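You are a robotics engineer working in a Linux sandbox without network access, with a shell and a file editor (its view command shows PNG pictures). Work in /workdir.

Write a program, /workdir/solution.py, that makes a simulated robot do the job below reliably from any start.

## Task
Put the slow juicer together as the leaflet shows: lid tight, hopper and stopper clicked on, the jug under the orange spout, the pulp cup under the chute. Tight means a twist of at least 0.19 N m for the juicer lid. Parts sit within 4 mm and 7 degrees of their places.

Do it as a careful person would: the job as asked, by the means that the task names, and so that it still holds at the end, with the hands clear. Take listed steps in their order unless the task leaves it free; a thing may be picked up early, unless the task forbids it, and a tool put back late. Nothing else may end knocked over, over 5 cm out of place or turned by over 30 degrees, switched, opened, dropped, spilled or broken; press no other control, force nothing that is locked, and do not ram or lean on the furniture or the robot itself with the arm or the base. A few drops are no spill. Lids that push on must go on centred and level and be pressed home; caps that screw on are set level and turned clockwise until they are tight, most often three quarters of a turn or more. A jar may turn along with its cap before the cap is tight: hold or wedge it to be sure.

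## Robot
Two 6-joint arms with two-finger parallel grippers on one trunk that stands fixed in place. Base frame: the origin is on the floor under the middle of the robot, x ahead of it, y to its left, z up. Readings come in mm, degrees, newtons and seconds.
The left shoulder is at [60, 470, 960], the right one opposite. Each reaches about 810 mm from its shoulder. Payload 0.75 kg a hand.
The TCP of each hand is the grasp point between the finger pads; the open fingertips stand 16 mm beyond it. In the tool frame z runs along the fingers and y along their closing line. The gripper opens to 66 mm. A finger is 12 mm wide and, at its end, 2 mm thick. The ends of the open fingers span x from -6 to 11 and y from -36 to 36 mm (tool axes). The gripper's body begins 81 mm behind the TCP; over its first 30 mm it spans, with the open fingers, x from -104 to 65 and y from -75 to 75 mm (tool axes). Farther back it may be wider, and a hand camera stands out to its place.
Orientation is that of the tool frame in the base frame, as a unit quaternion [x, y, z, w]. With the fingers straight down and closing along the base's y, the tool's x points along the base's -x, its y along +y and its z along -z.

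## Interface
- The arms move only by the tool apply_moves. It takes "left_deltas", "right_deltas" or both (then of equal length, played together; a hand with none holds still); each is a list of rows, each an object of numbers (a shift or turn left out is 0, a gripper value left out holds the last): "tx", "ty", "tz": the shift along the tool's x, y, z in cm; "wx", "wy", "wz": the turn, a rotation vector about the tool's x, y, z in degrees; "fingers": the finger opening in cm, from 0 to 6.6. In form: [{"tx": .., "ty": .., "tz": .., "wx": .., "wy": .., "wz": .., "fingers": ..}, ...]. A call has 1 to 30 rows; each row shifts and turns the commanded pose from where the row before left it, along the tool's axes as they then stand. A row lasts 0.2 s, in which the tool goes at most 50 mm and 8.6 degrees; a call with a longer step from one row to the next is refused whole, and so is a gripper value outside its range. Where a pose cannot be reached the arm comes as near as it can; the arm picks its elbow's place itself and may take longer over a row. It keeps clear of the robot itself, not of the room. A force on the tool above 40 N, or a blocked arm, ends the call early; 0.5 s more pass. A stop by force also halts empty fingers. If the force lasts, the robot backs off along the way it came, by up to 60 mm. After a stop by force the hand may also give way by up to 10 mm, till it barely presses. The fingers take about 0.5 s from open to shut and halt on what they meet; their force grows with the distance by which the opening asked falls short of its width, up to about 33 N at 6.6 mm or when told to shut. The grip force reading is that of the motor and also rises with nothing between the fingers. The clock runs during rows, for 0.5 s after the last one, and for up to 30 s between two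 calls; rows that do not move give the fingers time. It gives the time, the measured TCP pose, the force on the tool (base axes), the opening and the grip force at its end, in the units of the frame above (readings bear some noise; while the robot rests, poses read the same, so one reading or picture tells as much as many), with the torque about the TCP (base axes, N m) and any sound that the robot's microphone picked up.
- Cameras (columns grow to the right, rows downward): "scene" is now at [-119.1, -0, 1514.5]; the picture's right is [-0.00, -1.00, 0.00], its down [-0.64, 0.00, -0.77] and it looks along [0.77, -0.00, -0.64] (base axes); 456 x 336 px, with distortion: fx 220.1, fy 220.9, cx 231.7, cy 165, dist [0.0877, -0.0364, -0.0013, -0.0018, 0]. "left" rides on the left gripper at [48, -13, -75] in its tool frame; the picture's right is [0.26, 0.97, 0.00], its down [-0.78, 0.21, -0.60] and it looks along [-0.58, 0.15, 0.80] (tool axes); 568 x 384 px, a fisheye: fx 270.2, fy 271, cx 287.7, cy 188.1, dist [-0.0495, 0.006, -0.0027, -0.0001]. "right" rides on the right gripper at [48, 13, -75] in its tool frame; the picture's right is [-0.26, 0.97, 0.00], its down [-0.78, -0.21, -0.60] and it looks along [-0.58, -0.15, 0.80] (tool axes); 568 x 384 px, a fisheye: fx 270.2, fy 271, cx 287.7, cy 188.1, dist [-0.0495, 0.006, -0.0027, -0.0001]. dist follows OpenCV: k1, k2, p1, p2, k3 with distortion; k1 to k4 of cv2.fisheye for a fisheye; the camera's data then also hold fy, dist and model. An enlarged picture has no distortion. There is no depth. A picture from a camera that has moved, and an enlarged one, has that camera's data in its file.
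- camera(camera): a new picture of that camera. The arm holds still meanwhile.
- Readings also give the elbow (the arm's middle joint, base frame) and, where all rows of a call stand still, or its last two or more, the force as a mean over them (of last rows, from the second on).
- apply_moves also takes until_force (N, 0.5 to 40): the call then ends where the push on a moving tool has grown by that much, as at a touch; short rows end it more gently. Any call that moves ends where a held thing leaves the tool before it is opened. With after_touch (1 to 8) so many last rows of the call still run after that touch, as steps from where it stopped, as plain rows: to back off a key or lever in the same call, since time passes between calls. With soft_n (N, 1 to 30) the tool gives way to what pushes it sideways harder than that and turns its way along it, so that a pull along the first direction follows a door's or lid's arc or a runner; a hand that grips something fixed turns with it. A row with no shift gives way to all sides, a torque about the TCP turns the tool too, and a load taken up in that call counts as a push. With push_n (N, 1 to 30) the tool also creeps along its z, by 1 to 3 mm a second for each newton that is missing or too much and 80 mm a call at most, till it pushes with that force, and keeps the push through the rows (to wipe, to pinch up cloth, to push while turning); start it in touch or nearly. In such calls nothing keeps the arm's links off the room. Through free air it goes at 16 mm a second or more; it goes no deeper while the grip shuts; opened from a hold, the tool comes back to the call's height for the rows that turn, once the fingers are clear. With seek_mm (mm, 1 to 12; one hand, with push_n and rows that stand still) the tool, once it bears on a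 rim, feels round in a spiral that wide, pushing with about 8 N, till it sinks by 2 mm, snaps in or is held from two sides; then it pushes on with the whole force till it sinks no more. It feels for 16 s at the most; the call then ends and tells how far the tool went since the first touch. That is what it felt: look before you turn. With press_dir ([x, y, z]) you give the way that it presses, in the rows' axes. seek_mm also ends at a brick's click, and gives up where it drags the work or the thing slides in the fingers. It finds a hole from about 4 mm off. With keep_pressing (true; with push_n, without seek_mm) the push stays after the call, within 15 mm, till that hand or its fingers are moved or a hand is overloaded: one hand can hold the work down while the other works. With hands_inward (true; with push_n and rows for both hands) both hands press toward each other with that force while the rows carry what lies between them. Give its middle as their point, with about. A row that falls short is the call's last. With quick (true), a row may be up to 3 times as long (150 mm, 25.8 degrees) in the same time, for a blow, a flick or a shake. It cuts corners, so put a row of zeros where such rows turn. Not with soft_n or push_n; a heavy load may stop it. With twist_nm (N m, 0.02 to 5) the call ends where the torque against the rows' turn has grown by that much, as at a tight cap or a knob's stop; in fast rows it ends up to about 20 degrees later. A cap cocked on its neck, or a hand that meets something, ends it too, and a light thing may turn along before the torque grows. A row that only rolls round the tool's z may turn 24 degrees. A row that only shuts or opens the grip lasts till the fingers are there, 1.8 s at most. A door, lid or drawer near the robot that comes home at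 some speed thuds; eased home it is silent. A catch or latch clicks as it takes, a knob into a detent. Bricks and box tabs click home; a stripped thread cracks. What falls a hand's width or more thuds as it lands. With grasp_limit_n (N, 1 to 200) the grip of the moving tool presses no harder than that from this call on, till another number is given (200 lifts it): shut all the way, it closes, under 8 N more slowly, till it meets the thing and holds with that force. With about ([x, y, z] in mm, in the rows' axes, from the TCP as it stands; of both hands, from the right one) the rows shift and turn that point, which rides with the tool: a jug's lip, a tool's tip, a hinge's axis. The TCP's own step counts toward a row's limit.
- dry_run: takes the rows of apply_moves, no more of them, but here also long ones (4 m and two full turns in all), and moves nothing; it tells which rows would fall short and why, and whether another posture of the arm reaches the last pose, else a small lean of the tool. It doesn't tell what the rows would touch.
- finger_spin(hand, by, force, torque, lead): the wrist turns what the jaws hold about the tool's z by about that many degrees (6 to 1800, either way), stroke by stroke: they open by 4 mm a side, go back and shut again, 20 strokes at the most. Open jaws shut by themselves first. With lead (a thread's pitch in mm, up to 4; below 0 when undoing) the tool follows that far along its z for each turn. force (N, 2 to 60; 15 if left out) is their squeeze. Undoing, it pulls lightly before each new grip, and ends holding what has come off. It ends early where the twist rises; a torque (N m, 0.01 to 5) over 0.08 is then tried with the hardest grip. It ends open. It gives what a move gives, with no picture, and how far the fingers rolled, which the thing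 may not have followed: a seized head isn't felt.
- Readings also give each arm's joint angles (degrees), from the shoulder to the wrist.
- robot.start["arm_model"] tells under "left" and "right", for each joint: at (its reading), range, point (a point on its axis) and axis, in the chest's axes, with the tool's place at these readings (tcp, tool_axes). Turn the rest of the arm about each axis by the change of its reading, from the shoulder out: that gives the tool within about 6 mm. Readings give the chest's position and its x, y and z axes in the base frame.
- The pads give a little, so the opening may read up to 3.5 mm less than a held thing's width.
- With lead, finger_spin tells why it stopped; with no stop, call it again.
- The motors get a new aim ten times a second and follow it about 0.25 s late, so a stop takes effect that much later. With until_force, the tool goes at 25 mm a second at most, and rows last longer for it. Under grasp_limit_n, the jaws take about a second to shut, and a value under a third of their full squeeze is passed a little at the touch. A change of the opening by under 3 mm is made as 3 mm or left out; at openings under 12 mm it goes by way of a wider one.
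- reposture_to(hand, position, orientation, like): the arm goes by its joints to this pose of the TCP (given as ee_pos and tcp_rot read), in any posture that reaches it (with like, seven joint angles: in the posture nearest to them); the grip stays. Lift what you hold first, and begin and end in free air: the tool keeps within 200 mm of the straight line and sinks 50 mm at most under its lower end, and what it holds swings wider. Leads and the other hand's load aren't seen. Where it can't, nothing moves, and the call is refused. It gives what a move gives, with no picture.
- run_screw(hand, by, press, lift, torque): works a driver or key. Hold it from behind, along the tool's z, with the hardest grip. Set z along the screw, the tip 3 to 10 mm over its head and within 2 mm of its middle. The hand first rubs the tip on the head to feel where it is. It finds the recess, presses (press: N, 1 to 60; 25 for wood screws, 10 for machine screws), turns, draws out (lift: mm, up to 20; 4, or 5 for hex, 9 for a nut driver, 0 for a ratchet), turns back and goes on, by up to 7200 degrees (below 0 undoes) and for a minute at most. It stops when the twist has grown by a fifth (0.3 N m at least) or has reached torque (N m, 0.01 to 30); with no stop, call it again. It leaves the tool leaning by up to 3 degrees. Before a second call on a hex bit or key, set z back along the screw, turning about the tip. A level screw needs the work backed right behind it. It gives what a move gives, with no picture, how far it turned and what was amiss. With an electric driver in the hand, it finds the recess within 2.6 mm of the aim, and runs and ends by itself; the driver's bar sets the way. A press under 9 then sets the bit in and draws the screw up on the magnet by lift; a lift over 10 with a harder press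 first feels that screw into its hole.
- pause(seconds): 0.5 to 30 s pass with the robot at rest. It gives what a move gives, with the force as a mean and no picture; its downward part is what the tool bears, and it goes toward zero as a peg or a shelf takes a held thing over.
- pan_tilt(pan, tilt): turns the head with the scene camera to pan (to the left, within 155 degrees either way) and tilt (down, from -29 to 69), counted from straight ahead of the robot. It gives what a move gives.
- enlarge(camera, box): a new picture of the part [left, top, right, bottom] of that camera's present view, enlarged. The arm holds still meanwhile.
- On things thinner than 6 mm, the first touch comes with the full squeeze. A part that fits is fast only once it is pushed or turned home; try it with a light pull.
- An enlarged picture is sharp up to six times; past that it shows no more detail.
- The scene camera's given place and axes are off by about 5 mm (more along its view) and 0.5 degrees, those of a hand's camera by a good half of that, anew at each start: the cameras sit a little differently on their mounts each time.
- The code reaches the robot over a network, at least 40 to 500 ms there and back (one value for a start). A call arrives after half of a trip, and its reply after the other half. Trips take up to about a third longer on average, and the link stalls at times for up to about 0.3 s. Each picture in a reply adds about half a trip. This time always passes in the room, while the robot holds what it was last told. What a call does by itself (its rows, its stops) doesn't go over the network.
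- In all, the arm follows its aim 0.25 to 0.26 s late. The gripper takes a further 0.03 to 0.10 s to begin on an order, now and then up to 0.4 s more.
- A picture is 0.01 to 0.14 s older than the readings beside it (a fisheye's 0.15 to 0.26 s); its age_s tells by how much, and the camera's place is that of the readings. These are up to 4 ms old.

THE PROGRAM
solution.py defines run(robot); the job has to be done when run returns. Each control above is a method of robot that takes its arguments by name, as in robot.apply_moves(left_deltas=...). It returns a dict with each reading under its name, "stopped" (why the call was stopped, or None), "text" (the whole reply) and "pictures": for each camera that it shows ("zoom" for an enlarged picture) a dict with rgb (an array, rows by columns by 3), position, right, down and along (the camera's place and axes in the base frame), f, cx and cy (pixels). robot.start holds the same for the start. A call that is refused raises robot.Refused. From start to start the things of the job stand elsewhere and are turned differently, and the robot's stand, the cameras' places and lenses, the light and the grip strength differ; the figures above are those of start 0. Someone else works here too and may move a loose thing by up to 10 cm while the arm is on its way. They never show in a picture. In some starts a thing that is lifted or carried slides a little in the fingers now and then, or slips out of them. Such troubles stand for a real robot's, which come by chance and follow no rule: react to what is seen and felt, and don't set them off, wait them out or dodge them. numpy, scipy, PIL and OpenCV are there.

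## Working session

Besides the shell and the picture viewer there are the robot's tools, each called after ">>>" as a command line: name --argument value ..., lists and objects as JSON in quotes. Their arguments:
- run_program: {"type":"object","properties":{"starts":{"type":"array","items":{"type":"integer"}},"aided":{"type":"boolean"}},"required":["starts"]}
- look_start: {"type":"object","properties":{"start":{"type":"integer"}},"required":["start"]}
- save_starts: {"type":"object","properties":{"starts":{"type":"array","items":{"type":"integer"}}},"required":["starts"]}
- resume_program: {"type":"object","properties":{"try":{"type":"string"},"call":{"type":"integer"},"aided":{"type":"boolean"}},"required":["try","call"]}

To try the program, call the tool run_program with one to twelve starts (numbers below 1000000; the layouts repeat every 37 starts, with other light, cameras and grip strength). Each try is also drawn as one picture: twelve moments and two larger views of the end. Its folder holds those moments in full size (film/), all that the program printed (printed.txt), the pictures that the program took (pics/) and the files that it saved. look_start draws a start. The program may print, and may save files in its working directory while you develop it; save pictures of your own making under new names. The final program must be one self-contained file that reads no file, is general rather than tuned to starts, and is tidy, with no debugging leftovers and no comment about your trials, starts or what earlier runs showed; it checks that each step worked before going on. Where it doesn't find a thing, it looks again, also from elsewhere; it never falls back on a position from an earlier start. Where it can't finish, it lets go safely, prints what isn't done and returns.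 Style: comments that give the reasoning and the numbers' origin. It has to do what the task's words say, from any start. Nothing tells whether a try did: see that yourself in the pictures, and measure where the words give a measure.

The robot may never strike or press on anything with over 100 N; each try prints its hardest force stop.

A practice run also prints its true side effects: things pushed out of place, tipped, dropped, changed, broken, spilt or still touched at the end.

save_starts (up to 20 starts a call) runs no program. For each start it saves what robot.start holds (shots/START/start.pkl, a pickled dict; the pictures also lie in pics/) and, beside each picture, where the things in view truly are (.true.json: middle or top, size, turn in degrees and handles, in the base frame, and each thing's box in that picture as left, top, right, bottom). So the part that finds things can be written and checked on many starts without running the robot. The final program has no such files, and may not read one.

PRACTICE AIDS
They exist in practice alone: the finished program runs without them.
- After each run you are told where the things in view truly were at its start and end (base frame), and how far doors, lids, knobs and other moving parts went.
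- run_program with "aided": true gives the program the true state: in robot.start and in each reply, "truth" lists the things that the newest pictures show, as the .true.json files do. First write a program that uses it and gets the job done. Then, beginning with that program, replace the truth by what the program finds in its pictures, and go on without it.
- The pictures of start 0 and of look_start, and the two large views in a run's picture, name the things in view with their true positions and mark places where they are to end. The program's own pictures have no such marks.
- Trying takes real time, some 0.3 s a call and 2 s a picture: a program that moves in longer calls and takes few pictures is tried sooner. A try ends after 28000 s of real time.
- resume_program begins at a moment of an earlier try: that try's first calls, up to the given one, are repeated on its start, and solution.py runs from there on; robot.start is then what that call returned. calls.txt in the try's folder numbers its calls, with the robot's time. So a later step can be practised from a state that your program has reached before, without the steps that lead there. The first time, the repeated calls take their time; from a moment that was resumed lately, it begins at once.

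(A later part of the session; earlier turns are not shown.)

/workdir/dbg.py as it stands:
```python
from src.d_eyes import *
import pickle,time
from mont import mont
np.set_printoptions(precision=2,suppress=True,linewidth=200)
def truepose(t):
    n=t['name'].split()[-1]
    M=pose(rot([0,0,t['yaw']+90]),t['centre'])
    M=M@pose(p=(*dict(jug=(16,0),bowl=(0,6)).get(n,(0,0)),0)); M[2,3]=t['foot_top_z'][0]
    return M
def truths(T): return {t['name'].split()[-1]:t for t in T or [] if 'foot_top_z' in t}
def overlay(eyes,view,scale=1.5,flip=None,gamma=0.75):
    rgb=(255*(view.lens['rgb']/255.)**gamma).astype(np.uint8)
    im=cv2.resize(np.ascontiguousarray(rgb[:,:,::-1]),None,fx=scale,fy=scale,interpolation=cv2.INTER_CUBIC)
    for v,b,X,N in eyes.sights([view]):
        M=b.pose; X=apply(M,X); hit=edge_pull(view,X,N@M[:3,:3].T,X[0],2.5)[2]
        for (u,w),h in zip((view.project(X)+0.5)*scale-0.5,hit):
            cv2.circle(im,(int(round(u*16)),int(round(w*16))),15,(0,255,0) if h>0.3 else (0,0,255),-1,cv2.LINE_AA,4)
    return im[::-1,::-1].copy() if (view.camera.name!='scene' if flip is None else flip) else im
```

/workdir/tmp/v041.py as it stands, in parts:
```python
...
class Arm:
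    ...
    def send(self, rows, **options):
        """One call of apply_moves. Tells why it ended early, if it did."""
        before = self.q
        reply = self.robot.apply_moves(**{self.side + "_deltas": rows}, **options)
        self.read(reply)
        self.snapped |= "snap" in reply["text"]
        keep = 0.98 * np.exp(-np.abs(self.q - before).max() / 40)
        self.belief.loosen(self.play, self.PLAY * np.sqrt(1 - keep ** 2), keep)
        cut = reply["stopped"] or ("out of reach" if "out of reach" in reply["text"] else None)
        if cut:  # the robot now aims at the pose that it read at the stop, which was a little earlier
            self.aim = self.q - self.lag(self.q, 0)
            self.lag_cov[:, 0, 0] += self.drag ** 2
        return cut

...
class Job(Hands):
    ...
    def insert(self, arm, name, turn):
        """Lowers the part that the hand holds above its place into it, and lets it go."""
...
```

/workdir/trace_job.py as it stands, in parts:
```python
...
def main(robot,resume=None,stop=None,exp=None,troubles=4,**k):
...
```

>>> run_program --starts '[20,21,22,23,24,25,26,27]'

```text
start 20: the program ran to its end; ended at 1349 s after 810 calls; force stops 0; side effects: none; picture: runs/042_start20/film.png
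truly, at the start (base frame, mm): juice jug middle [404.0, -489.0, 802.0], turned -145.0 degrees; froth sieve middle [351.0, -264.0, 772.0], turned 111.0 degrees; pulp cup middle [419.0, 355.0, 801.0], turned 58.0 degrees; juicer bowl middle [604.0, -81.0, 796.0], turned -90.0 degrees; wiper cage middle [604.0, 115.0, 788.0], turned -90.0 degrees; juicer strainer middle [623.0, 345.0, 786.0], turned 139.0 degrees; juicer auger middle [476.0, 142.0, 794.0], turned -90.0 degrees; juicer pusher middle [350.0, 199.0, 807.0], turned -162.0 degrees; spout stopper middle [329.0, 310.0, 759.0], turned 126.0 degrees; juicer lid middle [601.0, -279.0, 794.0], turned 7.0 degrees; juicer hopper middle [580.0, -414.0, 782.0], turned -4.0 degrees; juicer motor middle [421.0, -80.0, 838.0], turned -90.0 degrees; long bamboo board middle [506.0, -80.0, 751.0], turned -90.0 degrees
truly, at the end (base frame, mm): juice jug middle [405.0, -192.0, 803.0], turned -89.0 degrees; froth sieve middle [421.0, -192.0, 844.0], turned 126.0 degrees; pulp cup middle [422.0, 29.0, 807.0], turned -18.0 degrees; juicer bowl middle [421.0, -86.0, 921.0], turned -91.0 degrees; wiper cage middle [422.0, -79.0, 921.0], turned -91.0 degrees; juicer strainer middle [421.0, -78.0, 924.0], turned 32.0 degrees; juicer auger middle [421.0, -79.0, 929.0], turned -30.0 degrees; juicer pusher middle [421.0, -78.0, 1021.0], turned 179.0 degrees; spout stopper middle [420.0, -184.0, 906.0], turned 126.0 degrees; juicer lid middle [421.0, -79.0, 983.0], turned 135.0 degrees; juicer hopper middle [421.0, -79.0, 1031.0], turned 56.0 degrees
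Trying again: the cup is not where it was.
The juicer is put together.

start 21: the program ran to its end; ended at 1278 s after 814 calls; force stops 0; side effects: none; picture: runs/042_start21/film.png
truly, at the start (base frame, mm): juice jug middle [367.0, -367.0, 803.0], turned -31.0 degrees; froth sieve middle [323.0, -197.0, 772.0], turned 7.0 degrees; pulp cup middle [337.0, 397.0, 807.0], turned 72.0 degrees; juicer bowl middle [554.0, 19.0, 796.0], turned -90.0 degrees; wiper cage middle [554.0, 215.0, 788.0], turned -90.0 degrees; juicer strainer middle [643.0, 396.0, 786.0], turned 114.0 degrees; juicer auger middle [410.0, 251.0, 794.0], turned 13.0 degrees; juicer pusher middle [328.0, 242.0, 807.0], turned -90.0 degrees; spout stopper middle [408.0, 447.0, 759.0], turned -87.0 degrees; juicer lid middle [554.0, -195.0, 794.0], turned -90.0 degrees; juicer hopper middle [515.0, -410.0, 770.0], turned -65.0 degrees; juicer motor middle [371.0, 20.0, 838.0], turned -90.0 degrees; long bamboo board middle [456.0, 20.0, 751.0], turned -90.0 degrees
truly, at the end (base frame, mm): juice jug middle [353.0, -92.0, 803.0], turned -90.0 degrees; froth sieve middle [368.0, -93.0, 844.0], turned 8.0 degrees; pulp cup middle [370.0, 130.0, 807.0], turned 58.0 degrees; juicer bowl middle [371.0, 15.0, 921.0], turned -91.0 degrees; wiper cage middle [371.0, 22.0, 921.0], turned -91.0 degrees; juicer strainer middle [370.0, 21.0, 924.0], turned 54.0 degrees; juicer pusher middle [371.0, 22.0, 1021.0], turned -151.0 degrees; spout stopper middle [370.0, -84.0, 906.0], turned -90.0 degrees; juicer lid middle [371.0, 21.0, 983.0], turned 25.0 degrees; juicer hopper middle [371.0, 21.0, 1031.0], turned 56.0 degrees
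The juicer is put together.

start 22: the program ran to its end; ended at 1356 s after 851 calls; force stops 0; side effects: none; picture: runs/042_start22/film.png
truly, at the start (base frame, mm): juice jug middle [319.0, -307.0, 803.0], turned -65.0 degrees; froth sieve middle [360.0, -141.0, 772.0], turned 10.0 degrees; pulp cup middle [419.0, 491.0, 803.0], turned -113.0 degrees; juicer bowl middle [554.0, 69.0, 796.0], turned -90.0 degrees; wiper cage middle [554.0, 265.0, 788.0], turned -90.0 degrees; juicer strainer middle [554.0, 405.0, 791.0], turned -90.0 degrees; juicer auger middle [417.0, 311.0, 794.0], turned -23.0 degrees; juicer pusher middle [314.0, 447.0, 807.0], turned 137.0 degrees; spout stopper middle [635.0, 377.0, 759.0], turned 176.0 degrees; juicer lid middle [554.0, -145.0, 794.0], turned -90.0 degrees; juicer hopper middle [468.0, -375.0, 770.0], turned -127.0 degrees; juicer motor middle [371.0, 70.0, 838.0], turned -90.0 degrees; long bamboo board middle [456.0, 70.0, 751.0], turned -90.0 degrees
truly, at the end (base frame, mm): juice jug middle [355.0, -44.0, 803.0], turned -88.0 degrees; froth sieve middle [370.0, -42.0, 844.0], turned 11.0 degrees; pulp cup middle [372.0, 181.0, 807.0], turned -170.0 degrees; juicer bowl middle [371.0, 64.0, 921.0], turned -93.0 degrees; wiper cage middle [372.0, 71.0, 921.0], turned -91.0 degrees; juicer strainer middle [372.0, 71.0, 924.0], turned -138.0 degrees; juicer pusher middle [371.0, 70.0, 1021.0], turned 149.0 degrees; spout stopper middle [366.0, -34.0, 906.0], turned -84.0 degrees; juicer lid middle [371.0, 70.0, 983.0], turned 67.0 degrees; juicer hopper middle [371.0, 70.0, 1031.0], turned -19.0 degrees
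The juicer is put together.

start 23: the program ran to its end; ended at 1223 s after 833 calls; force stops 0; side effects: none; picture: runs/042_start23/film.png
truly, at the start (base frame, mm): juice jug middle [348.0, -311.0, 803.0], turned 0.0 degrees; froth sieve middle [355.0, -181.0, 772.0], turned 5.0 degrees; pulp cup middle [307.0, 396.0, 807.0], turned 65.0 degrees; juicer bowl middle [554.0, 19.0, 796.0], turned -90.0 degrees; wiper cage middle [554.0, 215.0, 788.0], turned -90.0 degrees; juicer strainer middle [644.0, 361.0, 787.0], turned 124.0 degrees; juicer auger middle [426.0, 242.0, 794.0], turned -90.0 degrees; juicer pusher middle [306.0, 250.0, 807.0], turned 103.0 degrees; spout stopper middle [473.0, 384.0, 771.0], turned 117.0 degrees; juicer lid middle [554.0, -195.0, 794.0], turned -90.0 degrees; juicer hopper middle [502.0, -374.0, 782.0], turned -123.0 degrees; juicer motor middle [371.0, 20.0, 838.0], turned -90.0 degrees; long bamboo board middle [456.0, 20.0, 751.0], turned -90.0 degrees
truly, at the end (base frame, mm): juice jug middle [354.0, -94.0, 803.0], turned -89.0 degrees; froth sieve middle [371.0, -93.0, 844.0], turned 5.0 degrees; pulp cup middle [371.0, 130.0, 807.0], turned 37.0 degrees; juicer bowl middle [371.0, 14.0, 921.0], turned -91.0 degrees; wiper cage middle [373.0, 20.0, 921.0], turned -91.0 degrees; juicer strainer middle [372.0, 20.0, 924.0], turned 77.0 degrees; juicer pusher middle [372.0, 21.0, 1021.0], turned 178.0 degrees; spout stopper middle [370.0, -85.0, 906.0], turned -117.0 degrees; juicer lid middle [371.0, 20.0, 983.0], turned 55.0 degrees; juicer hopper middle [371.0, 20.0, 1031.0], turned -18.0 degrees
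The juicer is put together.

start 24: the program ran to its end; ended at 1248 s after 845 calls; force stops 0; side effects: none; picture: runs/042_start24/film.png
truly, at the start (base frame, mm): juice jug middle [382.0, -360.0, 803.0], turned 87.0 degrees; froth sieve middle [406.0, -198.0, 772.0], turned -90.0 degrees; pulp cup middle [314.0, 383.0, 807.0], turned 7.0 degrees; juicer bowl middle [554.0, 19.0, 796.0], turned -90.0 degrees; wiper cage middle [554.0, 215.0, 788.0], turned -90.0 degrees; juicer strainer middle [578.0, 390.0, 791.0], turned -143.0 degrees; juicer auger middle [440.0, 267.0, 794.0], turned -173.0 degrees; juicer pusher middle [310.0, 266.0, 807.0], turned 89.0 degrees; spout stopper middle [433.0, 408.0, 771.0], turned -53.0 degrees; juicer lid middle [554.0, -195.0, 794.0], turned -90.0 degrees; juicer hopper middle [590.0, -353.0, 782.0], turned 127.0 degrees; juicer motor middle [371.0, 20.0, 838.0], turned -90.0 degrees; long bamboo board middle [456.0, 20.0, 751.0], turned -90.0 degrees
truly, at the end (base frame, mm): juice jug middle [355.0, -94.0, 803.0], turned -90.0 degrees; froth sieve middle [371.0, -94.0, 844.0], turned -77.0 degrees; pulp cup middle [371.0, 131.0, 807.0], turned -8.0 degrees; juicer bowl middle [371.0, 14.0, 921.0], turned -92.0 degrees; wiper cage middle [370.0, 21.0, 921.0], turned -93.0 degrees; juicer strainer middle [371.0, 21.0, 924.0], turned 170.0 degrees; juicer pusher middle [371.0, 21.0, 1021.0], turned -16.0 degrees; spout stopper middle [367.0, -84.0, 906.0], turned 3.0 degrees; juicer lid middle [371.0, 20.0, 983.0], turned 38.0 degrees; juicer hopper middle [371.0, 20.0, 1031.0], turned 170.0 degrees
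The juicer is put together.

start 25: the program ran to its end; ended at 1294 s after 511 calls; force stops 0; side effects: ju pulp on the floor; picture: runs/042_start25/film.png
truly, at the start (base frame, mm): juice jug middle [448.0, -373.0, 796.0], turned -87.0 degrees; froth sieve middle [378.0, -124.0, 772.0], turned 59.0 degrees; pulp cup middle [412.0, 452.0, 807.0], turned 176.0 degrees; juicer bowl middle [604.0, 69.0, 796.0], turned -90.0 degrees; wiper cage middle [604.0, 265.0, 788.0], turned -90.0 degrees; juicer strainer middle [586.0, 440.0, 791.0], turned -65.0 degrees; juicer auger middle [476.0, 292.0, 794.0], turned -90.0 degrees; juicer pusher middle [350.0, 332.0, 807.0], turned -104.0 degrees; spout stopper middle [331.0, 516.0, 759.0], turned 127.0 degrees; juicer lid middle [604.0, -145.0, 794.0], turned -90.0 degrees; juicer hopper middle [635.0, -277.0, 782.0], turned -85.0 degrees; juicer motor middle [421.0, 70.0, 838.0], turned -90.0 degrees; long bamboo board middle [506.0, 70.0, 751.0], turned -90.0 degrees
truly, at the end (base frame, mm): juice jug middle [448.0, -373.0, 796.0], turned -87.0 degrees; froth sieve middle [378.0, -124.0, 772.0], turned 60.0 degrees; pulp cup middle [276.0, 364.0, 35.0], turned -103.0 degrees; juicer bowl middle [604.0, 69.0, 796.0], turned -90.0 degrees; wiper cage middle [604.0, 265.0, 788.0], turned -90.0 degrees; juicer strainer middle [586.0, 440.0, 791.0], turned -65.0 degrees; juicer auger middle [476.0, 292.0, 794.0], turned -90.0 degrees; juicer pusher middle [350.0, 332.0, 807.0], turned -104.0 degrees; spout stopper middle [331.0, 516.0, 759.0], turned 127.0 degrees; juicer lid middle [604.0, -145.0, 794.0], turned -90.0 degrees; juicer hopper middle [635.0, -277.0, 782.0], turned -85.0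 degrees
Trying again: the cup does not go in.
Trying again: the cup does not go in.
Trying again: the cup is not to be found.
Trying again: the cup is not to be found.
Trying again: the cup is not to be found.
Not done: cup, jug, sieve, bowl, stopper, cage, strainer, auger, lid, hopper, pusher.

start 26: the program ran to its end; ended at 1361 s after 842 calls; force stops 1, the hardest at 40 N; side effects: none; picture: runs/042_start26/film.png
truly, at the start (base frame, mm): juice jug middle [425.0, -342.0, 803.0], turned 2.0 degrees; froth sieve middle [408.0, -214.0, 772.0], turned 31.0 degrees; pulp cup middle [352.0, 312.0, 807.0], turned 42.0 degrees; juicer bowl middle [604.0, -31.0, 796.0], turned -90.0 degrees; wiper cage middle [604.0, 165.0, 788.0], turned -90.0 degrees; juicer strainer middle [531.0, 393.0, 786.0], turned -83.0 degrees; juicer auger middle [697.0, 367.0, 790.0], turned 41.0 degrees; juicer pusher middle [378.0, 192.0, 807.0], turned -90.0 degrees; spout stopper middle [491.0, 257.0, 771.0], turned -28.0 degrees; juicer lid middle [604.0, -245.0, 794.0], turned -90.0 degrees; juicer hopper middle [576.0, -387.0, 782.0], turned -94.0 degrees; juicer motor middle [421.0, -30.0, 838.0], turned -90.0 degrees; long bamboo board middle [506.0, -30.0, 751.0], turned -90.0 degrees
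truly, at the end (base frame, mm): juice jug middle [405.0, -143.0, 803.0], turned -90.0 degrees; froth sieve middle [421.0, -143.0, 844.0], turned 62.0 degrees; pulp cup middle [421.0, 80.0, 807.0], turned 30.0 degrees; juicer bowl middle [420.0, -36.0, 921.0], turned -91.0 degrees; wiper cage middle [419.0, -29.0, 921.0], turned -91.0 degrees; juicer strainer middle [421.0, -29.0, 924.0], turned -175.0 degrees; juicer pusher middle [421.0, -29.0, 1021.0], turned 0.0 degrees; spout stopper middle [418.0, -135.0, 906.0], turned -42.0 degrees; juicer lid middle [420.0, -30.0, 983.0], turned 24.0 degrees; juicer hopper middle [420.0, -30.0, 1031.0], turned -51.0 degrees
Trying again: the auger does not sit right.
The juicer is put together.

start 27: the program ran to its end; ended at 1717 s after 875 calls; force stops 0; side effects: none; picture: runs/042_start27/film.png
truly, at the start (base frame, mm): juice jug middle [299.0, -384.0, 803.0], turned -165.0 degrees; froth sieve middle [338.0, -210.0, 772.0], turned -166.0 degrees; pulp cup middle [333.0, 190.0, 807.0], turned 24.0 degrees; juicer bowl middle [554.0, -31.0, 796.0], turned -90.0 degrees; wiper cage middle [554.0, 165.0, 788.0], turned -90.0 degrees; juicer strainer middle [645.0, 324.0, 787.0], turned -170.0 degrees; juicer auger middle [409.0, 403.0, 788.0], turned 157.0 degrees; juicer pusher middle [433.0, 296.0, 807.0], turned -152.0 degrees; spout stopper middle [495.0, 391.0, 759.0], turned -143.0 degrees; juicer lid middle [554.0, -245.0, 794.0], turned -90.0 degrees; juicer hopper middle [523.0, -444.0, 779.0], turned -53.0 degrees; juicer motor middle [371.0, -30.0, 838.0], turned -90.0 degrees; long bamboo board middle [456.0, -30.0, 751.0], turned -90.0 degrees
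truly, at the end (base frame, mm): juice jug middle [354.0, -141.0, 803.0], turned -93.0 degrees; froth sieve middle [370.0, -141.0, 844.0], turned -170.0 degrees; pulp cup middle [371.0, 79.0, 807.0], turned 8.0 degrees; juicer bowl middle [370.0, -35.0, 921.0], turned -92.0 degrees; wiper cage middle [371.0, -29.0, 921.0], turned -91.0 degrees; juicer strainer middle [371.0, -29.0, 924.0], turned 126.0 degrees; juicer pusher middle [370.0, -30.0, 1021.0], turned 70.0 degrees; spout stopper middle [367.0, -134.0, 906.0], turned 129.0 degrees; juicer lid middle [370.0, -29.0, 983.0], turned 23.0 degrees; juicer hopper middle [370.0, -29.0, 1031.0], turned 20.0 degrees
The juicer is put together.
```

View /workdir/runs/042_start25/film.png

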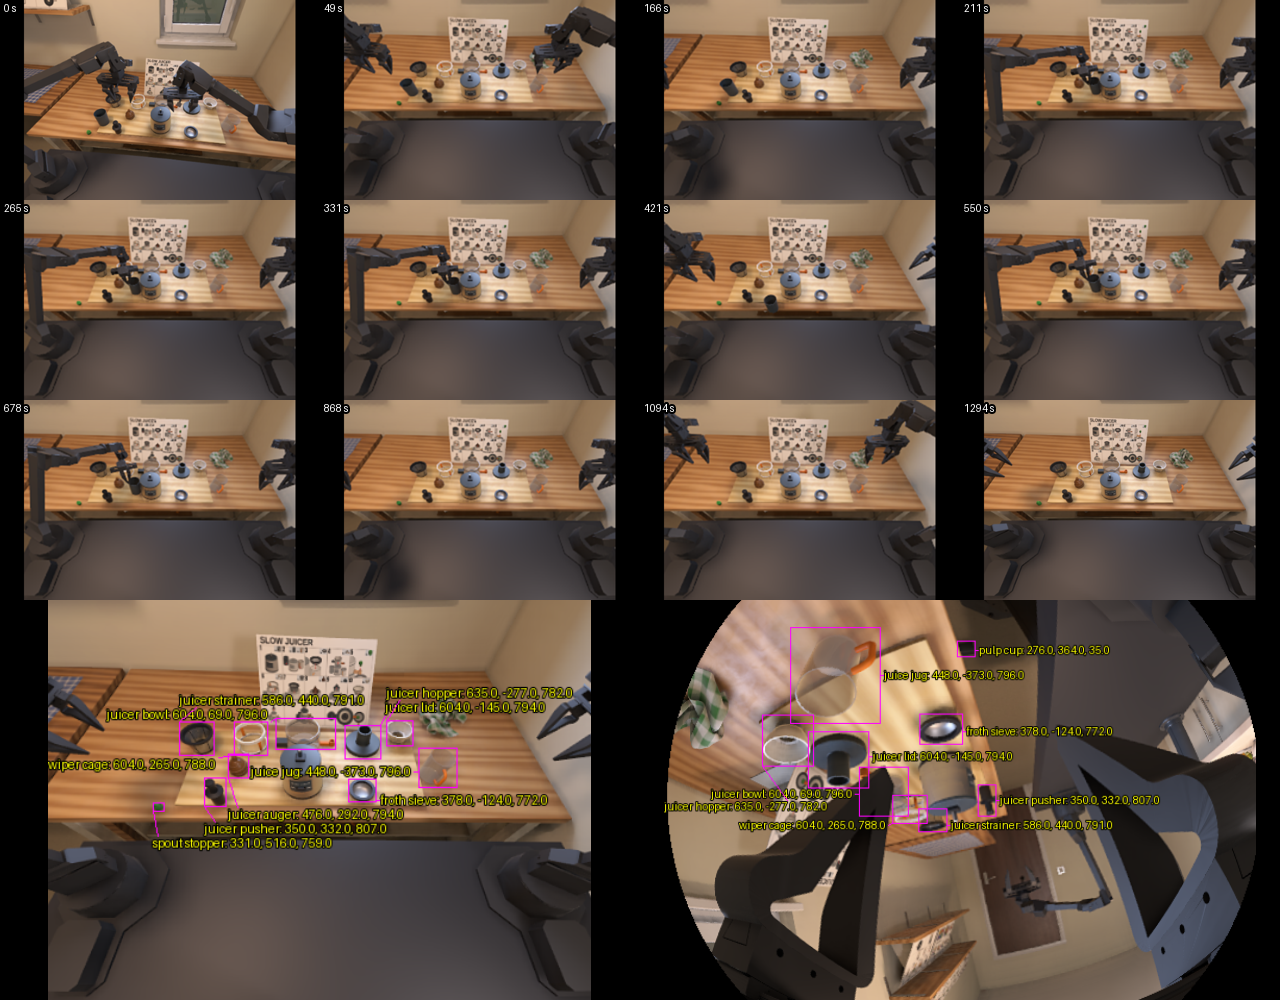

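```bash
cd /workdir && cat trace_job.py && cat see.py && cat src/z_log.py && cat lg.sh && cat off.py | head -60; awk '{print $1,$2,$4}' runs/042_start25/calls.txt | head -200 | tr '\n' ';' | sed 's/apply_moves/m/g; s/enlarge/z/g; s/camera/c/g'; ls runs/042_start25/pics | head -20
```

```text
"""Practice only: logs the steps of a job to log.txt and saves checkpoints."""
import functools, traceback
from harness import *
from src.g_job import *
import src.z_log as Z, src.g_job as G, src.f_moves as F, src.d_find as DF, src.e_plan as EP
def short(a):
    if isinstance(a,G.Arm): return a.side
    if isinstance(a,np.ndarray): return str((a[:3,3] if a.shape==(4,4) else a).round(0)) if a.size<17 else '..'
    if callable(a): return ''
    if isinstance(a,list): return '['+','.join(map(short,a))+']'
    if isinstance(a,float): return f'{a:.1f}'
    return str(a)
def hook(cls,name,after=None,quiet=False):
    f=getattr(cls,name)
    @functools.wraps(f)
    def g(self,*a,**k):
        if not quiet: LOG(name,*map(short,a),k or '')
        Z.STATE['depth']+=1
        try: out=f(self,*a,**k)
        except Exception as e:
            if not getattr(e,'told',0): e.told=1; LOG('!!',repr(e))
            raise
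        finally: Z.STATE['depth']-=1
        if after: after(self,out,*a)
        return out
    setattr(cls,name,g)
def off(J,n):
    p=PARTS[n]
    if not (J.things[n].known and J.things[p.base].known): return '?'
    o=inv(J.seat(n))@J.things[n].pose
    s=f'off {o[:3,3].round(1)} lean {lean(o):.1f} yaw {yaw(o):.0f} sup {J.things[n].support:.2f}/{J.things[p.base].support:.2f}'
    T=J.robot.truth
    if n in T and 'motor' in T:
        t=T[n]; s+=f' | true c-motor {(np.array(t["centre"])-T["motor"]["centre"]).round(1)[:2]} foot {t["foot_top_z"][0]} tilt {t["tilt"]}'
    return s
def trace(J,pics=True,keep_=True):
    Z.STATE.update(file='log.txt',n=lambda:J.robot.n)
    os.environ['KEEP']='1' if keep_ else '0'
    if pics: spy(J)
    J.robot.arms=J.arms
    def surveyed(J,out):
        for n,b in J.things.items(): LOG('  ',(err(J,n) or f'{n} {b.pose[:3,3].round()} lean {lean(b.pose):.0f} sup {b.support:.2f}') if b.known else n+' MISSING')
    def looked(J,out,arm,*a):
        cur=getattr(J,'cur',None)
        if getattr(J,'cur2',None): cur=J.cur2
        if arm.held: cur=arm.held.name
        if cur and J.things[cur].known: LOG('  look',cur,off(J,cur) if norm((J.things[cur].pose-J.seat(cur))[:2,3])<20 else err(J,cur) or f'sup {J.things[cur].support:.2f}')
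        else: LOG('  look',cur)
    hook(G.Job,'survey',surveyed); hook(G.Job,'look',looked,True)
    for n in 'shift steady_bowl insert verify click tighten recover pick enter let_go set_down put_away'.split(): hook(G.Job,n)
    hook(G.Job,'take_hold',lambda J,o,arm,*a:LOG('  held',state(arm)),True)
    hook(G.Job,'lower',lambda J,o,arm,*a:LOG('  lowered to',round(o,1),'of',a[2],'F',arm.force),True)
    hook(G.Job,'check',lambda J,o,*a:o and LOG('  GONE',[(b.name,round(float(b.support),2)) for b in o]),True)
    hook(EP.Planner,'best',lambda P,o,*a:Z.STATE['depth']==0 and LOG('  plan',a[1],o and f'{o.arm.side} cost {o.cost:.1f} turn {o.turn} pad {apply(o.grasp,PAD).round()} lean {180-lean(o.grasp):.0f}'),True)
    hook(DF.Search,'find',lambda S,o,n:len(S.views)==2 and LOG('  refind',n,o),True)
    shift=G.Job.shift
    def shift2(J,name,*a):
        J.cur2=name
        try: return shift(J,name,*a)
        finally: J.cur2=None
    G.Job.shift=shift2
    fit=G.Job.fit
    def fit2(J,name):
        J.cur=name; J.tries[name]-=1; save(J,f'{J.robot.n:04d}_{name}'); J.tries[name]+=1
        LOG('== FIT',name,'t',J.robot.last.get('t'),'cpu',round(time.process_time()),time.strftime('%H:%M:%S')); 
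        if name==getattr(G,'STOP',None): raise SystemExit
        fit(J,name)
    G.Job.fit=fit2
def main(robot,resume=None,stop=None,exp=None,troubles=4,**k):
    G.STOP=stop
    J=load(robot,resume) if resume else G.Job(Tap(robot))
    trace(J,**k)
    said=[]
    def say(t):
        LOG('PRINT',t); said.append(t)
        if len(said)<=troubles or not t.startswith(('Trying','While')): print(t[:110])
        if len(said)==troubles and t.startswith(('Trying','While')): raise SystemExit
    G.print=F.print=say
    try:
        if exp:
            if not resume: J.survey()
            exp(J)
        else: J.assemble()
    except SystemExit: pass
    except Exception:
        LOG(traceback.format_exc()); print(traceback.format_exc()[-300:])
    LOG('END t',J.robot.last.get('t'),'cpu',round(time.process_time()),time.strftime('%H:%M:%S'))
"python3 see.py RUN call [pre]: overlay of a kept look -> tmp/m.jpg"
import sys,glob
from off import *
run=sys.argv[1]; ims=[]
for n in sys.argv[2].split(','):
    f=min(glob.glob(f'runs/{run}/look*.pkl'),key=lambda f:abs(int(f[-8:-4])-int(n)))
    J,views=fetch(f)
    if len(sys.argv)<4: seen=J.eyes.register(views); print(f,{b.name:(k,round(float(b.support),2)) for b,k in seen.items()})
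    ims+=[overlay(J.eyes,v,min(1.0,900/v.size[0])) for v in views]
mont(ims,'tmp/m.jpg',min(len(ims),3))
import os
STATE={'file':None,'depth':0,'n':lambda:0,'two':bool(os.environ.get('D'))}
def LOG(*a):
    if STATE['file']:
        with open(STATE['file'],'a') as f: print(f"[{STATE['n']():4d}]"+' '*STATE['depth'],*a,file=f)
    else: print(*a)
def LOG2(*a):
    if STATE['two']: LOG(*a)

def LOG3(arm,reply):
    import numpy as np
    arm.reply=reply; arm.force=np.array(reply[arm.side+"_wrist_force"])
f () 
{ 
    awk -v a=$2 -v b=$3 '{n=substr($0,2,4)+0} n>=a&&n<=b' runs/$1/log.txt | grep -v -E "^\[....\] +(enter|let_go|verify|plan .* None)" | sed 's/| true c-motor/|/; s/est-true//' | cut -c1-135
}
"offline: load a checkpoint without a robot"
from trace_job import *
class Dummy:
    start={}; Refused=RuntimeError
def ck(path): return load(Dummy(),path)
1 4.7 m;2 10.4 m;3 11.7 pan_tilt;4 11.8 c;5 12.0 z;6 12.2 z;7 12.4 z;8 12.7 z;9 12.9 z;10 13.1 z;11 13.4 z;12 13.6 z;13 43.0 m;14 48.7 m;15 48.8 c;16 49.0 c;17 82.1 m;18 85.2 m;19 85.3 c;20 85.5 c;21 111.9 m;22 115.3 m;23 115.4 c;24 115.6 c;25 139.1 m;26 142.4 m;27 142.5 c;28 142.7 c;29 166.3 m;30 172.2 m;31 172.4 c;32 172.6 z;33 177.9 m;34 178.1 c;35 178.3 z;36 183.2 m;37 185.1 m;38 187.3 m;39 187.4 c;40 187.7 z;41 194.3 m;42 194.5 c;43 194.7 z;44 194.9 z;45 198.2 m;46 198.4 c;47 198.6 z;48 198.8 z;49 201.4 m;50 203.1 m;51 204.7 m;52 206.3 m;53 208.0 m;54 208.1 c;55 208.3 z;56 208.5 z;57 211.2 m;58 213.0 m;59 214.7 m;60 216.4 m;61 218.0 m;62 218.2 c;63 218.4 z;64 218.6 z;65 221.5 m;66 223.2 m;67 224.8 m;68 224.9 c;69 225.2 z;70 225.4 z;71 228.3 m;72 228.4 c;73 228.7 z;74 228.9 z;75 231.9 m;76 233.5 m;77 235.2 m;78 236.8 m;79 238.5 m;80 238.6 c;81 238.8 z;82 239.0 z;83 241.7 m;84 243.5 m;85 245.1 m;86 246.8 m;87 246.9 c;88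 247.1 z;89 247.3 z;90 250.3 m;91 251.9 m;92 253.6 m;93 255.2 m;94 256.9 m;95 258.5 m;96 258.6 c;97 258.8 z;98 259.0 z;99 262.0 m;100 262.1 c;101 262.3 z;102 262.5 z;103 265.2 m;104 267.1 m;105 268.9 m;106 270.6 m;107 272.2 m;108 272.4 c;109 272.6 z;110 272.8 z;111 275.3 m;112 277.1 m;113 277.2 c;114 277.4 z;115 277.6 z;116 280.7 m;117 282.4 m;118 284.0 m;119 285.6 m;120 287.3 m;121 288.9 m;122 289.1 c;123 289.3 z;124 289.5 z;125 292.2 m;126 292.3 c;127 292.5 z;128 292.7 z;129 295.5 m;130 297.1 m;131 298.8 m;132 300.4 m;133 302.0 m;134 302.2 c;135 302.4 z;136 302.6 z;137 305.1 m;138 306.8 m;139 308.4 m;140 310.0 m;141 310.2 c;142 310.4 z;143 310.6 z;144 313.8 m;145 315.4 m;146 317.1 m;147 317.2 c;148 317.4 z;149 317.6 z;150 320.6 m;151 320.7 c;152 320.9 z;153 321.1 z;154 323.9 m;155 325.7 m;156 327.3 m;157 329.0 m;158 330.7 m;159 330.8 c;160 331.0 z;161 331.2 z;162 333.9 m;163 335.8 m;164 337.4 m;165 339.1 m;166 339.2 c;167 339.4 z;168 339.6 z;169 342.6 m;170 344.4 m;171 346.0 m;172 347.9 m;173 348.0 c;174 348.2 z;175 348.4 z;176 351.9 m;177 354.1 m;178 360.9 m;179 367.5 m;180 367.6 c;181 367.8 z;182 371.1 m;183 372.3 m;184 373.5 m;185 374.6 m;186 375.4 m;187 376.9 m;188 379.1 m;189 379.2 c;190 379.4 z;191 386.9 m;192 390.6 m;193 392.2 m;194 393.0 m;195 394.5 m;196 397.5 m;197 402.6 m;198 402.7 z;199 402.9 z;200 403.2 z;000_left.json
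000_left.png
000_right.json
000_right.png
000_scene.json
000_scene.png
005_scene.json
005_scene.png
006_zoom.json
006_zoom.png
007_zoom.json
007_zoom.png
008_zoom.json
008_zoom.png
009_zoom.json
009_zoom.png
010_zoom.json
010_zoom.png
011_zoom.json
011_zoom.png
```

```bash
cd /workdir && cat > solution.py <<'E'
import os, sys
os.environ['OMP_NUM_THREADS']=os.environ['OPENBLAS_NUM_THREADS']='1'
sys.path.insert(0,'/workdir')
from trace_job import *
def run(robot):
    s=int(os.getcwd().split('start')[-1])
    main(robot,troubles=3,stop={25:'jug',26:'lid'}.get(s))
E
cat harness.py
```

```text
"""Practice only: call counting, checkpoints, overlays, truth."""
import sys, io, os
sys.path.insert(0,'/workdir')
from dbg import *
import src.b_parts as BP
KEYS={**{id(s):('S',n) for n,s in BP.SHAPES.items()},**{id(s):('F',n) for n,s in BP.FINGERS.items()}}
STD=('t:','chest','head','left joints','right joints')+tuple(h+'_'+k for h in('left','right') for k in('ee_pos','tcp_rot','wrist_force','mean force','torque','finger_gap','finger_force','joint angles','elbow'))
class Tap:
    def __init__(s,robot,n=0):
        s.robot,s.n,s.start,s.Refused=robot,n,robot.start,robot.Refused
        s.truth=truths(robot.start.get('truth')); s.last=robot.start; s.verbose=False; s.log=[]; s.was=set()
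    def __getattr__(s,name):
        def call(**kw):
            s.n+=1; r=getattr(s.robot,name)(**kw)
            new=truths(r.get('truth')); held=[a.held.name for a in s.__dict__.get('arms',[]) if a.held]
            for k,t in new.items():
                if k in s.truth and k not in held and k not in s.was:
                    d=np.array(t['centre'])-s.truth[k]['centre']
                    if norm(d)>4 or abs(t['tilt']-s.truth[k]['tilt'])>5: LOG('   MOVED',k,d,'tilt',s.truth[k]['tilt'],t['tilt'])
            s.was=(s.was-set(new))|set(held)
            s.truth.update(new)
            if 't' in r and 'left_ee_pos' in r: s.last=r
            extra=[l for l in r['text'].split('\n') if l and not l.startswith(STD+('stop',))]
            if name not in('camera','enlarge') and (extra or r['stopped']): LOG(f'   >> {name}',(r['stopped'] or '')[:75],extra)
            return r
        return call
def save(job,tag):
    class P(pickle.Pickler):
        def persistent_id(s,o):
            if o is job.robot: return ('R',0)
            return KEYS.get(id(o))
    with open(f'ck_{tag}.pkl','wb') as f: pickle.dump(job.robot.n,f); P(f).dump(job)
def keep(job,views):
    class P(pickle.Pickler):
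        def persistent_id(s,o):
            if o is job.robot: return ('R',0)
            if isinstance(o,View): 
                return ('V',{**o.lens,'rgb':np.uint8(np.round(o.lens['rgb']))},o.pose,o.on_camera,o.camera.name if o.camera else None) if o in views else ('V',{**o.lens,'rgb':np.zeros_like(o.lens['rgb'][...,:1],shape=(1,1,3)),'size':o.size},o.pose,o.on_camera,o.camera.name if o.camera else None)
            return KEYS.get(id(o))
    with open(f'look{job.robot.n:04d}.pkl','wb') as f: P(f).dump((job,views,job.robot.truth))
def fetch(path):
    made=[]
    class U(pickle.Unpickler):
        def persistent_load(s,k):
            if k[0]=='V':
                v=View(k[1]); v.pose,v.on_camera=k[2],k[3]; v.size=k[1].get('size',v.size); made.append((v,k[4])); return v
            return None if k[0]=='R' else (BP.SHAPES if k[0]=='S' else BP.FINGERS)[k[1]]
    job,views,truth=U(open(path,'rb')).load()
    cams={'scene':job.eyes.head,**{a.side:a.camera for a in job.arms}}
    for v,c in made: v.camera=cams.get(c)
    class R: pass
    job.robot=R(); job.robot.truth=truth
    return job,views
def load(robot,path):
    with open(path,'rb') as f:
        tap=Tap(robot,pickle.load(f))
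        class U(pickle.Unpickler):
            def persistent_load(s,k): return tap if k[0]=='R' else (BP.SHAPES if k[0]=='S' else BP.FINGERS)[k[1]]
        return U(f).load()
def spy(job):
    "save an overlay of every registration"
    import src.d_eyes as DE
    if hasattr(DE.Eyes,'plain'): return
    DE.Eyes.plain=DE.Eyes.register
    def register(self,views,only=None):
        if only: return self.plain(views,only)
        if os.environ.get('KEEP','1')=='1': keep(job,views)
        out=self.plain(views)
        return out
    DE.Eyes.register=register
def from_truth(job):
    T=job.robot.truth
    for n,b in job.things.items():
        if n in T: b.put(truepose(T[n]),[.7,.7,.2,.1,.1,.5] if n in('motor','board') else [2,2,.3,.3,.3,2])
def err(job,n):
    b=job.things[n]; t=job.robot.truth.get(n)
    if t is None: return ''
    M=b.pose; c=apply(M,b.shape.middle*[0,0,1]+{'jug':(-16,0,0),'bowl':(0,-6,0)}.get(n,(0,0,0)))
    return f'{n}: est-true {(c-t["centre"]).round(1)} lean {lean(M):.1f}/{t["tilt"]} yaw {yaw(M):.1f}/{wrap(t["yaw"]+90):.0f} foot {M[2,3]:.1f}/{t["foot_top_z"][0]} sup {b.support:.2f}'
def state(a): return f'gap {a.opening} grip {a.reply[a.side+"_finger_force"]} F {a.force} q {a.q.round(1)}'

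def watch_runs():
    "log every arm.run for the friction statistics"
    import src.c_arm as CA
    if hasattr(CA.Arm,'plain'): return
    CA.Arm.plain=CA.Arm.run
    def run(self,path,*a,**k):
        q0,w0=self.q.copy(),self.aim.copy(); out=self.plain(path,*a,**k)
        with open('runs.txt','a') as f: print(self.robot.n,self.side,int(k.get('touching',False)),*np.r_[q0,w0,path[-1],self.q,self.bias,self.drag].round(3),file=f)
        return out
    CA.Arm.run=run
watch_runs()
def watch_sends():
    import src.c_arm as CA
    if hasattr(CA.Arm,'plainsend'): return
    CA.Arm.plainsend=CA.Arm.send
    def send(self,rows,**k):
        out=self.plainsend(rows,**k)
        with open('sends.txt','a') as f: print(self.robot.n,int(self.side=='left'),int(self.held is not None),len(rows),*np.r_[self.aim,self.q,self.force,self.reply[self.side+'_torque'],self.reply[self.side+'_joint angles']].round(3),file=f)
        return out
    CA.Arm.send=send
watch_sends()
```

>>> run_program --starts '[25,26]' --aided true

```text
start 25: the program ran to its end; ended at 339 s after 149 calls; force stops 0; side effects: none; picture: runs/043_start25/film.png
truly, at the start (base frame, mm): juice jug middle [448.0, -373.0, 796.0], turned -87.0 degrees; froth sieve middle [378.0, -124.0, 772.0], turned 59.0 degrees; pulp cup middle [412.0, 452.0, 807.0], turned 176.0 degrees; juicer bowl middle [604.0, 69.0, 796.0], turned -90.0 degrees; wiper cage middle [604.0, 265.0, 788.0], turned -90.0 degrees; juicer strainer middle [586.0, 440.0, 791.0], turned -65.0 degrees; juicer auger middle [476.0, 292.0, 794.0], turned -90.0 degrees; juicer pusher middle [350.0, 332.0, 807.0], turned -104.0 degrees; spout stopper middle [331.0, 516.0, 759.0], turned 127.0 degrees; juicer lid middle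 [604.0, -145.0, 794.0], turned -90.0 degrees; juicer hopper middle [635.0, -277.0, 782.0], turned -85.0 degrees; juicer motor middle [421.0, 70.0, 838.0], turned -90.0 degrees; long bamboo board middle [506.0, 70.0, 751.0], turned -90.0 degrees
truly, at the end (base frame, mm): juice jug middle [448.0, -373.0, 796.0], turned -87.0 degrees; froth sieve middle [378.0, -124.0, 772.0], turned 60.0 degrees; pulp cup middle [420.0, 179.0, 807.0], turned 128.0 degrees; juicer bowl middle [604.0, 69.0, 796.0], turned -90.0 degrees; wiper cage middle [604.0, 265.0, 788.0], turned -90.0 degrees; juicer strainer middle [586.0, 440.0, 791.0], turned -65.0 degrees; juicer auger middle [476.0, 292.0, 794.0], turned -90.0 degrees; juicer pusher middle [350.0, 332.0, 807.0], turned -104.0 degrees; spout stopper middle [331.0, 516.0, 759.0], turned 127.0 degrees; juicer lid middle [604.0, -145.0, 794.0], turned -90.0 degrees; juicer hopper middle [635.0, -277.0, 782.0], turned -85.0 degrees

start 26: the program ran to its end; ended at 935 s after 584 calls; force stops 1, the hardest at 40 N; side effects: none; picture: runs/043_start26/film.png
truly, at the start (base frame, mm): juice jug middle [425.0, -342.0, 803.0], turned 2.0 degrees; froth sieve middle [408.0, -214.0, 772.0], turned 31.0 degrees; pulp cup middle [352.0, 312.0, 807.0], turned 42.0 degrees; juicer bowl middle [604.0, -31.0, 796.0], turned -90.0 degrees; wiper cage middle [604.0, 165.0, 788.0], turned -90.0 degrees; juicer strainer middle [531.0, 393.0, 786.0], turned -83.0 degrees; juicer auger middle [697.0, 367.0, 790.0], turned 41.0 degrees; juicer pusher middle [378.0, 192.0, 807.0], turned -90.0 degrees; spout stopper middle [491.0, 257.0, 771.0], turned -28.0 degrees; juicer lid middle [604.0, -245.0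, 794.0], turned -90.0 degrees; juicer hopper middle [576.0, -387.0, 782.0], turned -94.0 degrees; juicer motor middle [421.0, -30.0, 838.0], turned -90.0 degrees; long bamboo board middle [506.0, -30.0, 751.0], turned -90.0 degrees
truly, at the end (base frame, mm): juice jug middle [403.0, -143.0, 803.0], turned -89.0 degrees; froth sieve middle [420.0, -142.0, 844.0], turned 67.0 degrees; pulp cup middle [421.0, 79.0, 807.0], turned 26.0 degrees; juicer bowl middle [421.0, -35.0, 921.0], turned -90.0 degrees; wiper cage middle [422.0, -27.0, 921.0], turned -91.0 degrees; juicer strainer middle [422.0, -29.0, 924.0], turned -175.0 degrees; juicer auger middle [421.0, -29.0, 929.0], turned 22.0 degrees; juicer pusher middle [378.0, 193.0, 807.0], turned -90.0 degrees; spout stopper middle [421.0, -134.0, 906.0], turned -51.0 degrees; juicer lid middle [604.0, -244.0, 794.0], turned -90.0 degrees; juicer hopper middle [576.0, -386.0, 782.0], turned -94.0 degrees
```

```bash
cd /workdir && . ./lg.sh; f 043_start25 0 200; echo; grep -n -E "FIT|PRINT|>>|MOVED|GONE" runs/043_start26/log.txt | cut -c1-170
```

```text
[   0] survey 
[  28]    board:  [-109.3   -2.9   -0. ] lean 0.1/0 yaw -0.3/0 foot 745.0/745.0 sup 0.21
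[  28]    motor:  [-1.3 -2.8  0.2] lean 0.3/0 yaw -0.7/0 foot 757.2/757.0 sup 0.86
[  28]    cup:  [ 1.7 -0.9 -0.1] lean 0.2/0 yaw -0.0/-94 foot 756.9/757.0 sup 0.68
[  28]    jug:  [-5.6 -5.1  0. ] lean 9.6/10 yaw 0.7/3 foot 751.0/743.0 sup 0.61
[  28]    sieve:  [-4.  -3.1 -0.2] lean 0.1/0 yaw 0.0/149 foot 756.8/757.0 sup 0.93
[  28]    bowl MISSING
[  28]    stopper:  [-7.6  1.5 -0.2] lean 0.0/180 yaw 0.0/-143 foot 744.8/745.0 sup 0.75
[  28]    cage MISSING
[  28]    strainer:  [  8.   -2.  -11.8] lean 0.3/0 yaw 0.1/25 foot 745.2/757.0 sup 0.54
[  28]    auger:  [-0.3 -2.   0.5] lean 0.0/0 yaw 0.0/0 foot 757.0/757.0 sup 0.82
[  28]    lid:  [-3.7 -5.1 -2.7] lean 5.4/0 yaw 1.5/0 foot 754.5/757.0 sup 0.62
[  28]    hopper:  [  6.4  -9.5 -11.9] lean 0.1/0 yaw 0.0/5 foot 745.1/757.0 sup 0.54
[  28]    pusher:  [-0.5 -1.4  0.5] lean 0.1/0 yaw -0.0/-14 foot 757.0/757.0 sup 0.82
[  28] == FIT cup t 117.7 cpu 87 05:20:19
[  28]   plan cup left cost 0.1 turn -45 pad [-30.  17.  88.] lean 20
[  28] pick left cup [-29.  19.  98.] 
[  32]     look cup cup:  [ 1.1 -1.4 -0. ] lean 0.4/0 yaw 0.0/-94 foot 757.0/757.0 sup 0.85
[  35]     look cup cup:  [ 1.1 -1.3 -0. ] lean 0.5/0 yaw -0.0/-94 foot 757.0/757.0 sup 0.87
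[  38]    held gap 3.0 grip 33.4 F [ 4.6 -0.3  1.8] q [  9.   24.6 106.  -16.7  62.  134.8]
[  41]    look cup cup:  [ 1.9 -1.5 -0. ] lean 1.2/1 yaw 0.6/-95 foot 793.0/792.0 sup 0.91
[  42] insert left cup -45 
[  45]    look cup off [ 2.8  3.8 32.4] lean 0.5 yaw -45 sup 0.92/0.90 | [  3. 113.] foot 789.0 tilt 0
[  49]     look cup off [ 1.  -2.9 11.2] lean 0.6 yaw -45 sup 0.92/0.89 | [  1. 107.] foot 768.0 tilt 0
[  56]     look cup off [ 2.8 -3.3 12.2] lean 1.0 yaw -46 sup 0.93/0.89 | [  2. 107.] foot 769.0 tilt 1
[  65]     look cup off [ 3.1 -3.6  9.8] lean 1.2 yaw -46 sup 0.92/0.90 | [  2. 107.] foot 767.0 tilt 1
[  72]    look cup off [-1.4 -0.8 -0.4] lean 0.4 yaw -45 sup 0.92/0.89 | [ -1. 109.] foot 757.0 tilt 1
[  76]     look cup off [-1.  -0.5  4.8] lean 0.2 yaw -45 sup 0.90/0.89 | [ -1. 109.] foot 762.0 tilt 0
[  82]     look cup off [ 0.4 -1.7  5.2] lean 0.1 yaw -44 sup 0.92/0.89 | [  1. 108.] foot 763.0 tilt 0
[  89]     look cup off [ 0.3 -1.7  5. ] lean 0.4 yaw -45 sup 0.92/0.89 | [  0. 108.] foot 762.0 tilt 0
[  95]    look cup off [-5.3 -1.7  1.1] lean 3.0 yaw -46 sup 0.91/0.89 | [ -2. 109.] foot 756.0 tilt 3
[  99]     look cup off [-1.3 -0.6  4.3] lean 0.3 yaw -45 sup 0.91/0.90 | [ -1. 109.] foot 762.0 tilt 0
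[ 105]     look cup off [ 1.  -2.   5.4] lean 0.7 yaw -46 sup 0.91/0.89 | [  1. 108.] foot 763.0 tilt 1
[ 111]     look cup off [ 1.  -2.3  6.7] lean 0.8 yaw -46 sup 0.91/0.89 | [  1. 108.] foot 764.0 tilt 1
[ 117]    look cup off [-0.9 -0.8  0.1] lean 0.5 yaw -47 sup 0.91/0.88 | [  0. 109.] foot 757.0 tilt 1
[ 122]     look cup off [-0.9 -0.8 -0.7] lean 0.2 yaw -47 sup 0.90/0.90 | [ -1. 109.] foot 757.0 tilt 0
[ 125] survey 
[ 149]    board:  [-109.3   -2.6   -0. ] lean 0.1/0 yaw -0.3/0 foot 745.0/745.0 sup 0.26
[ 149]    motor:  [-1.6 -3.1  0.4] lean 0.5/0 yaw -0.7/0 foot 757.4/757.0 sup 0.85
[ 149]    cup:  [-0.7 -2.8 -0.1] lean 0.3/0 yaw -47.2/-142 foot 756.9/757.0 sup 0.71
[ 149]    jug:  [-5.4 -5.  -0.3] lean 9.6/10 yaw 0.8/3 foot 750.7/743.0 sup 0.60
[ 149]    sieve:  [-3.8 -3.2 -0.2] lean 0.3/0 yaw 0.1/150 foot 756.8/757.0 sup 0.93
[ 149]    bowl MISSING
[ 149]    stopper:  [-7.5  0.9 -0.7] lean 0.1/180 yaw -0.0/-143 foot 744.3/745.0 sup 0.70
[ 149]    cage MISSING
[ 149]    strainer:  [  6.2  -2.3 -11.1] lean 0.4/0 yaw 0.4/25 foot 745.9/757.0 sup 0.52
[ 149]    auger:  [-0.4 -2.3  0.5] lean 0.7/0 yaw -0.0/0 foot 757.0/757.0 sup 0.76
[ 149]    lid:  [-3.4 -5.1 -3.1] lean 4.8/0 yaw 1.4/0 foot 754.0/757.0 sup 0.50
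[ 149]    hopper:  [  5.6  -9.2 -11.8] lean 0.1/0 yaw 0.0/5 foot 745.2/757.0 sup 0.59
[ 149]    pusher:  [-0.2 -1.4  0.3] lean 0.4/0 yaw -0.2/-14 foot 756.8/757.0 sup 0.74
[ 149] == FIT jug t 338.4 cpu 164 05:24:04
[ 149] END t 338.4 cpu 164 05:24:04

15:[  16] == FIT cup t 35.0 cpu 14 05:18:33
32:[  66] == FIT jug t 117.0 cpu 26 05:19:46
62:[ 146] == FIT sieve t 250.5 cpu 47 05:21:43
80:[ 195] == FIT bowl t 323.0 cpu 61 05:22:54
100:[ 249] == FIT stopper t 402.9 cpu 76 05:24:07
140:[ 372]     MOVED stopper [ 0.  1. -1.] tilt 9 2
141:[ 372]     >> apply_moves stopped in row 12 (right hand): the force on the tool passed its limit at 4 ['heard: snap']
146:[ 385] == FIT cage t 631.5 cpu 113 05:28:19
166:[ 440] == FIT strainer t 715.1 cpu 128 05:29:34
182:[ 501]      MOVED stopper [5. 0. 0.] tilt 0 0
185:[ 507] == FIT auger t 817.0 cpu 140 05:31:00
207:[ 584] == FIT lid t 935.3 cpu 156 05:32:48
```

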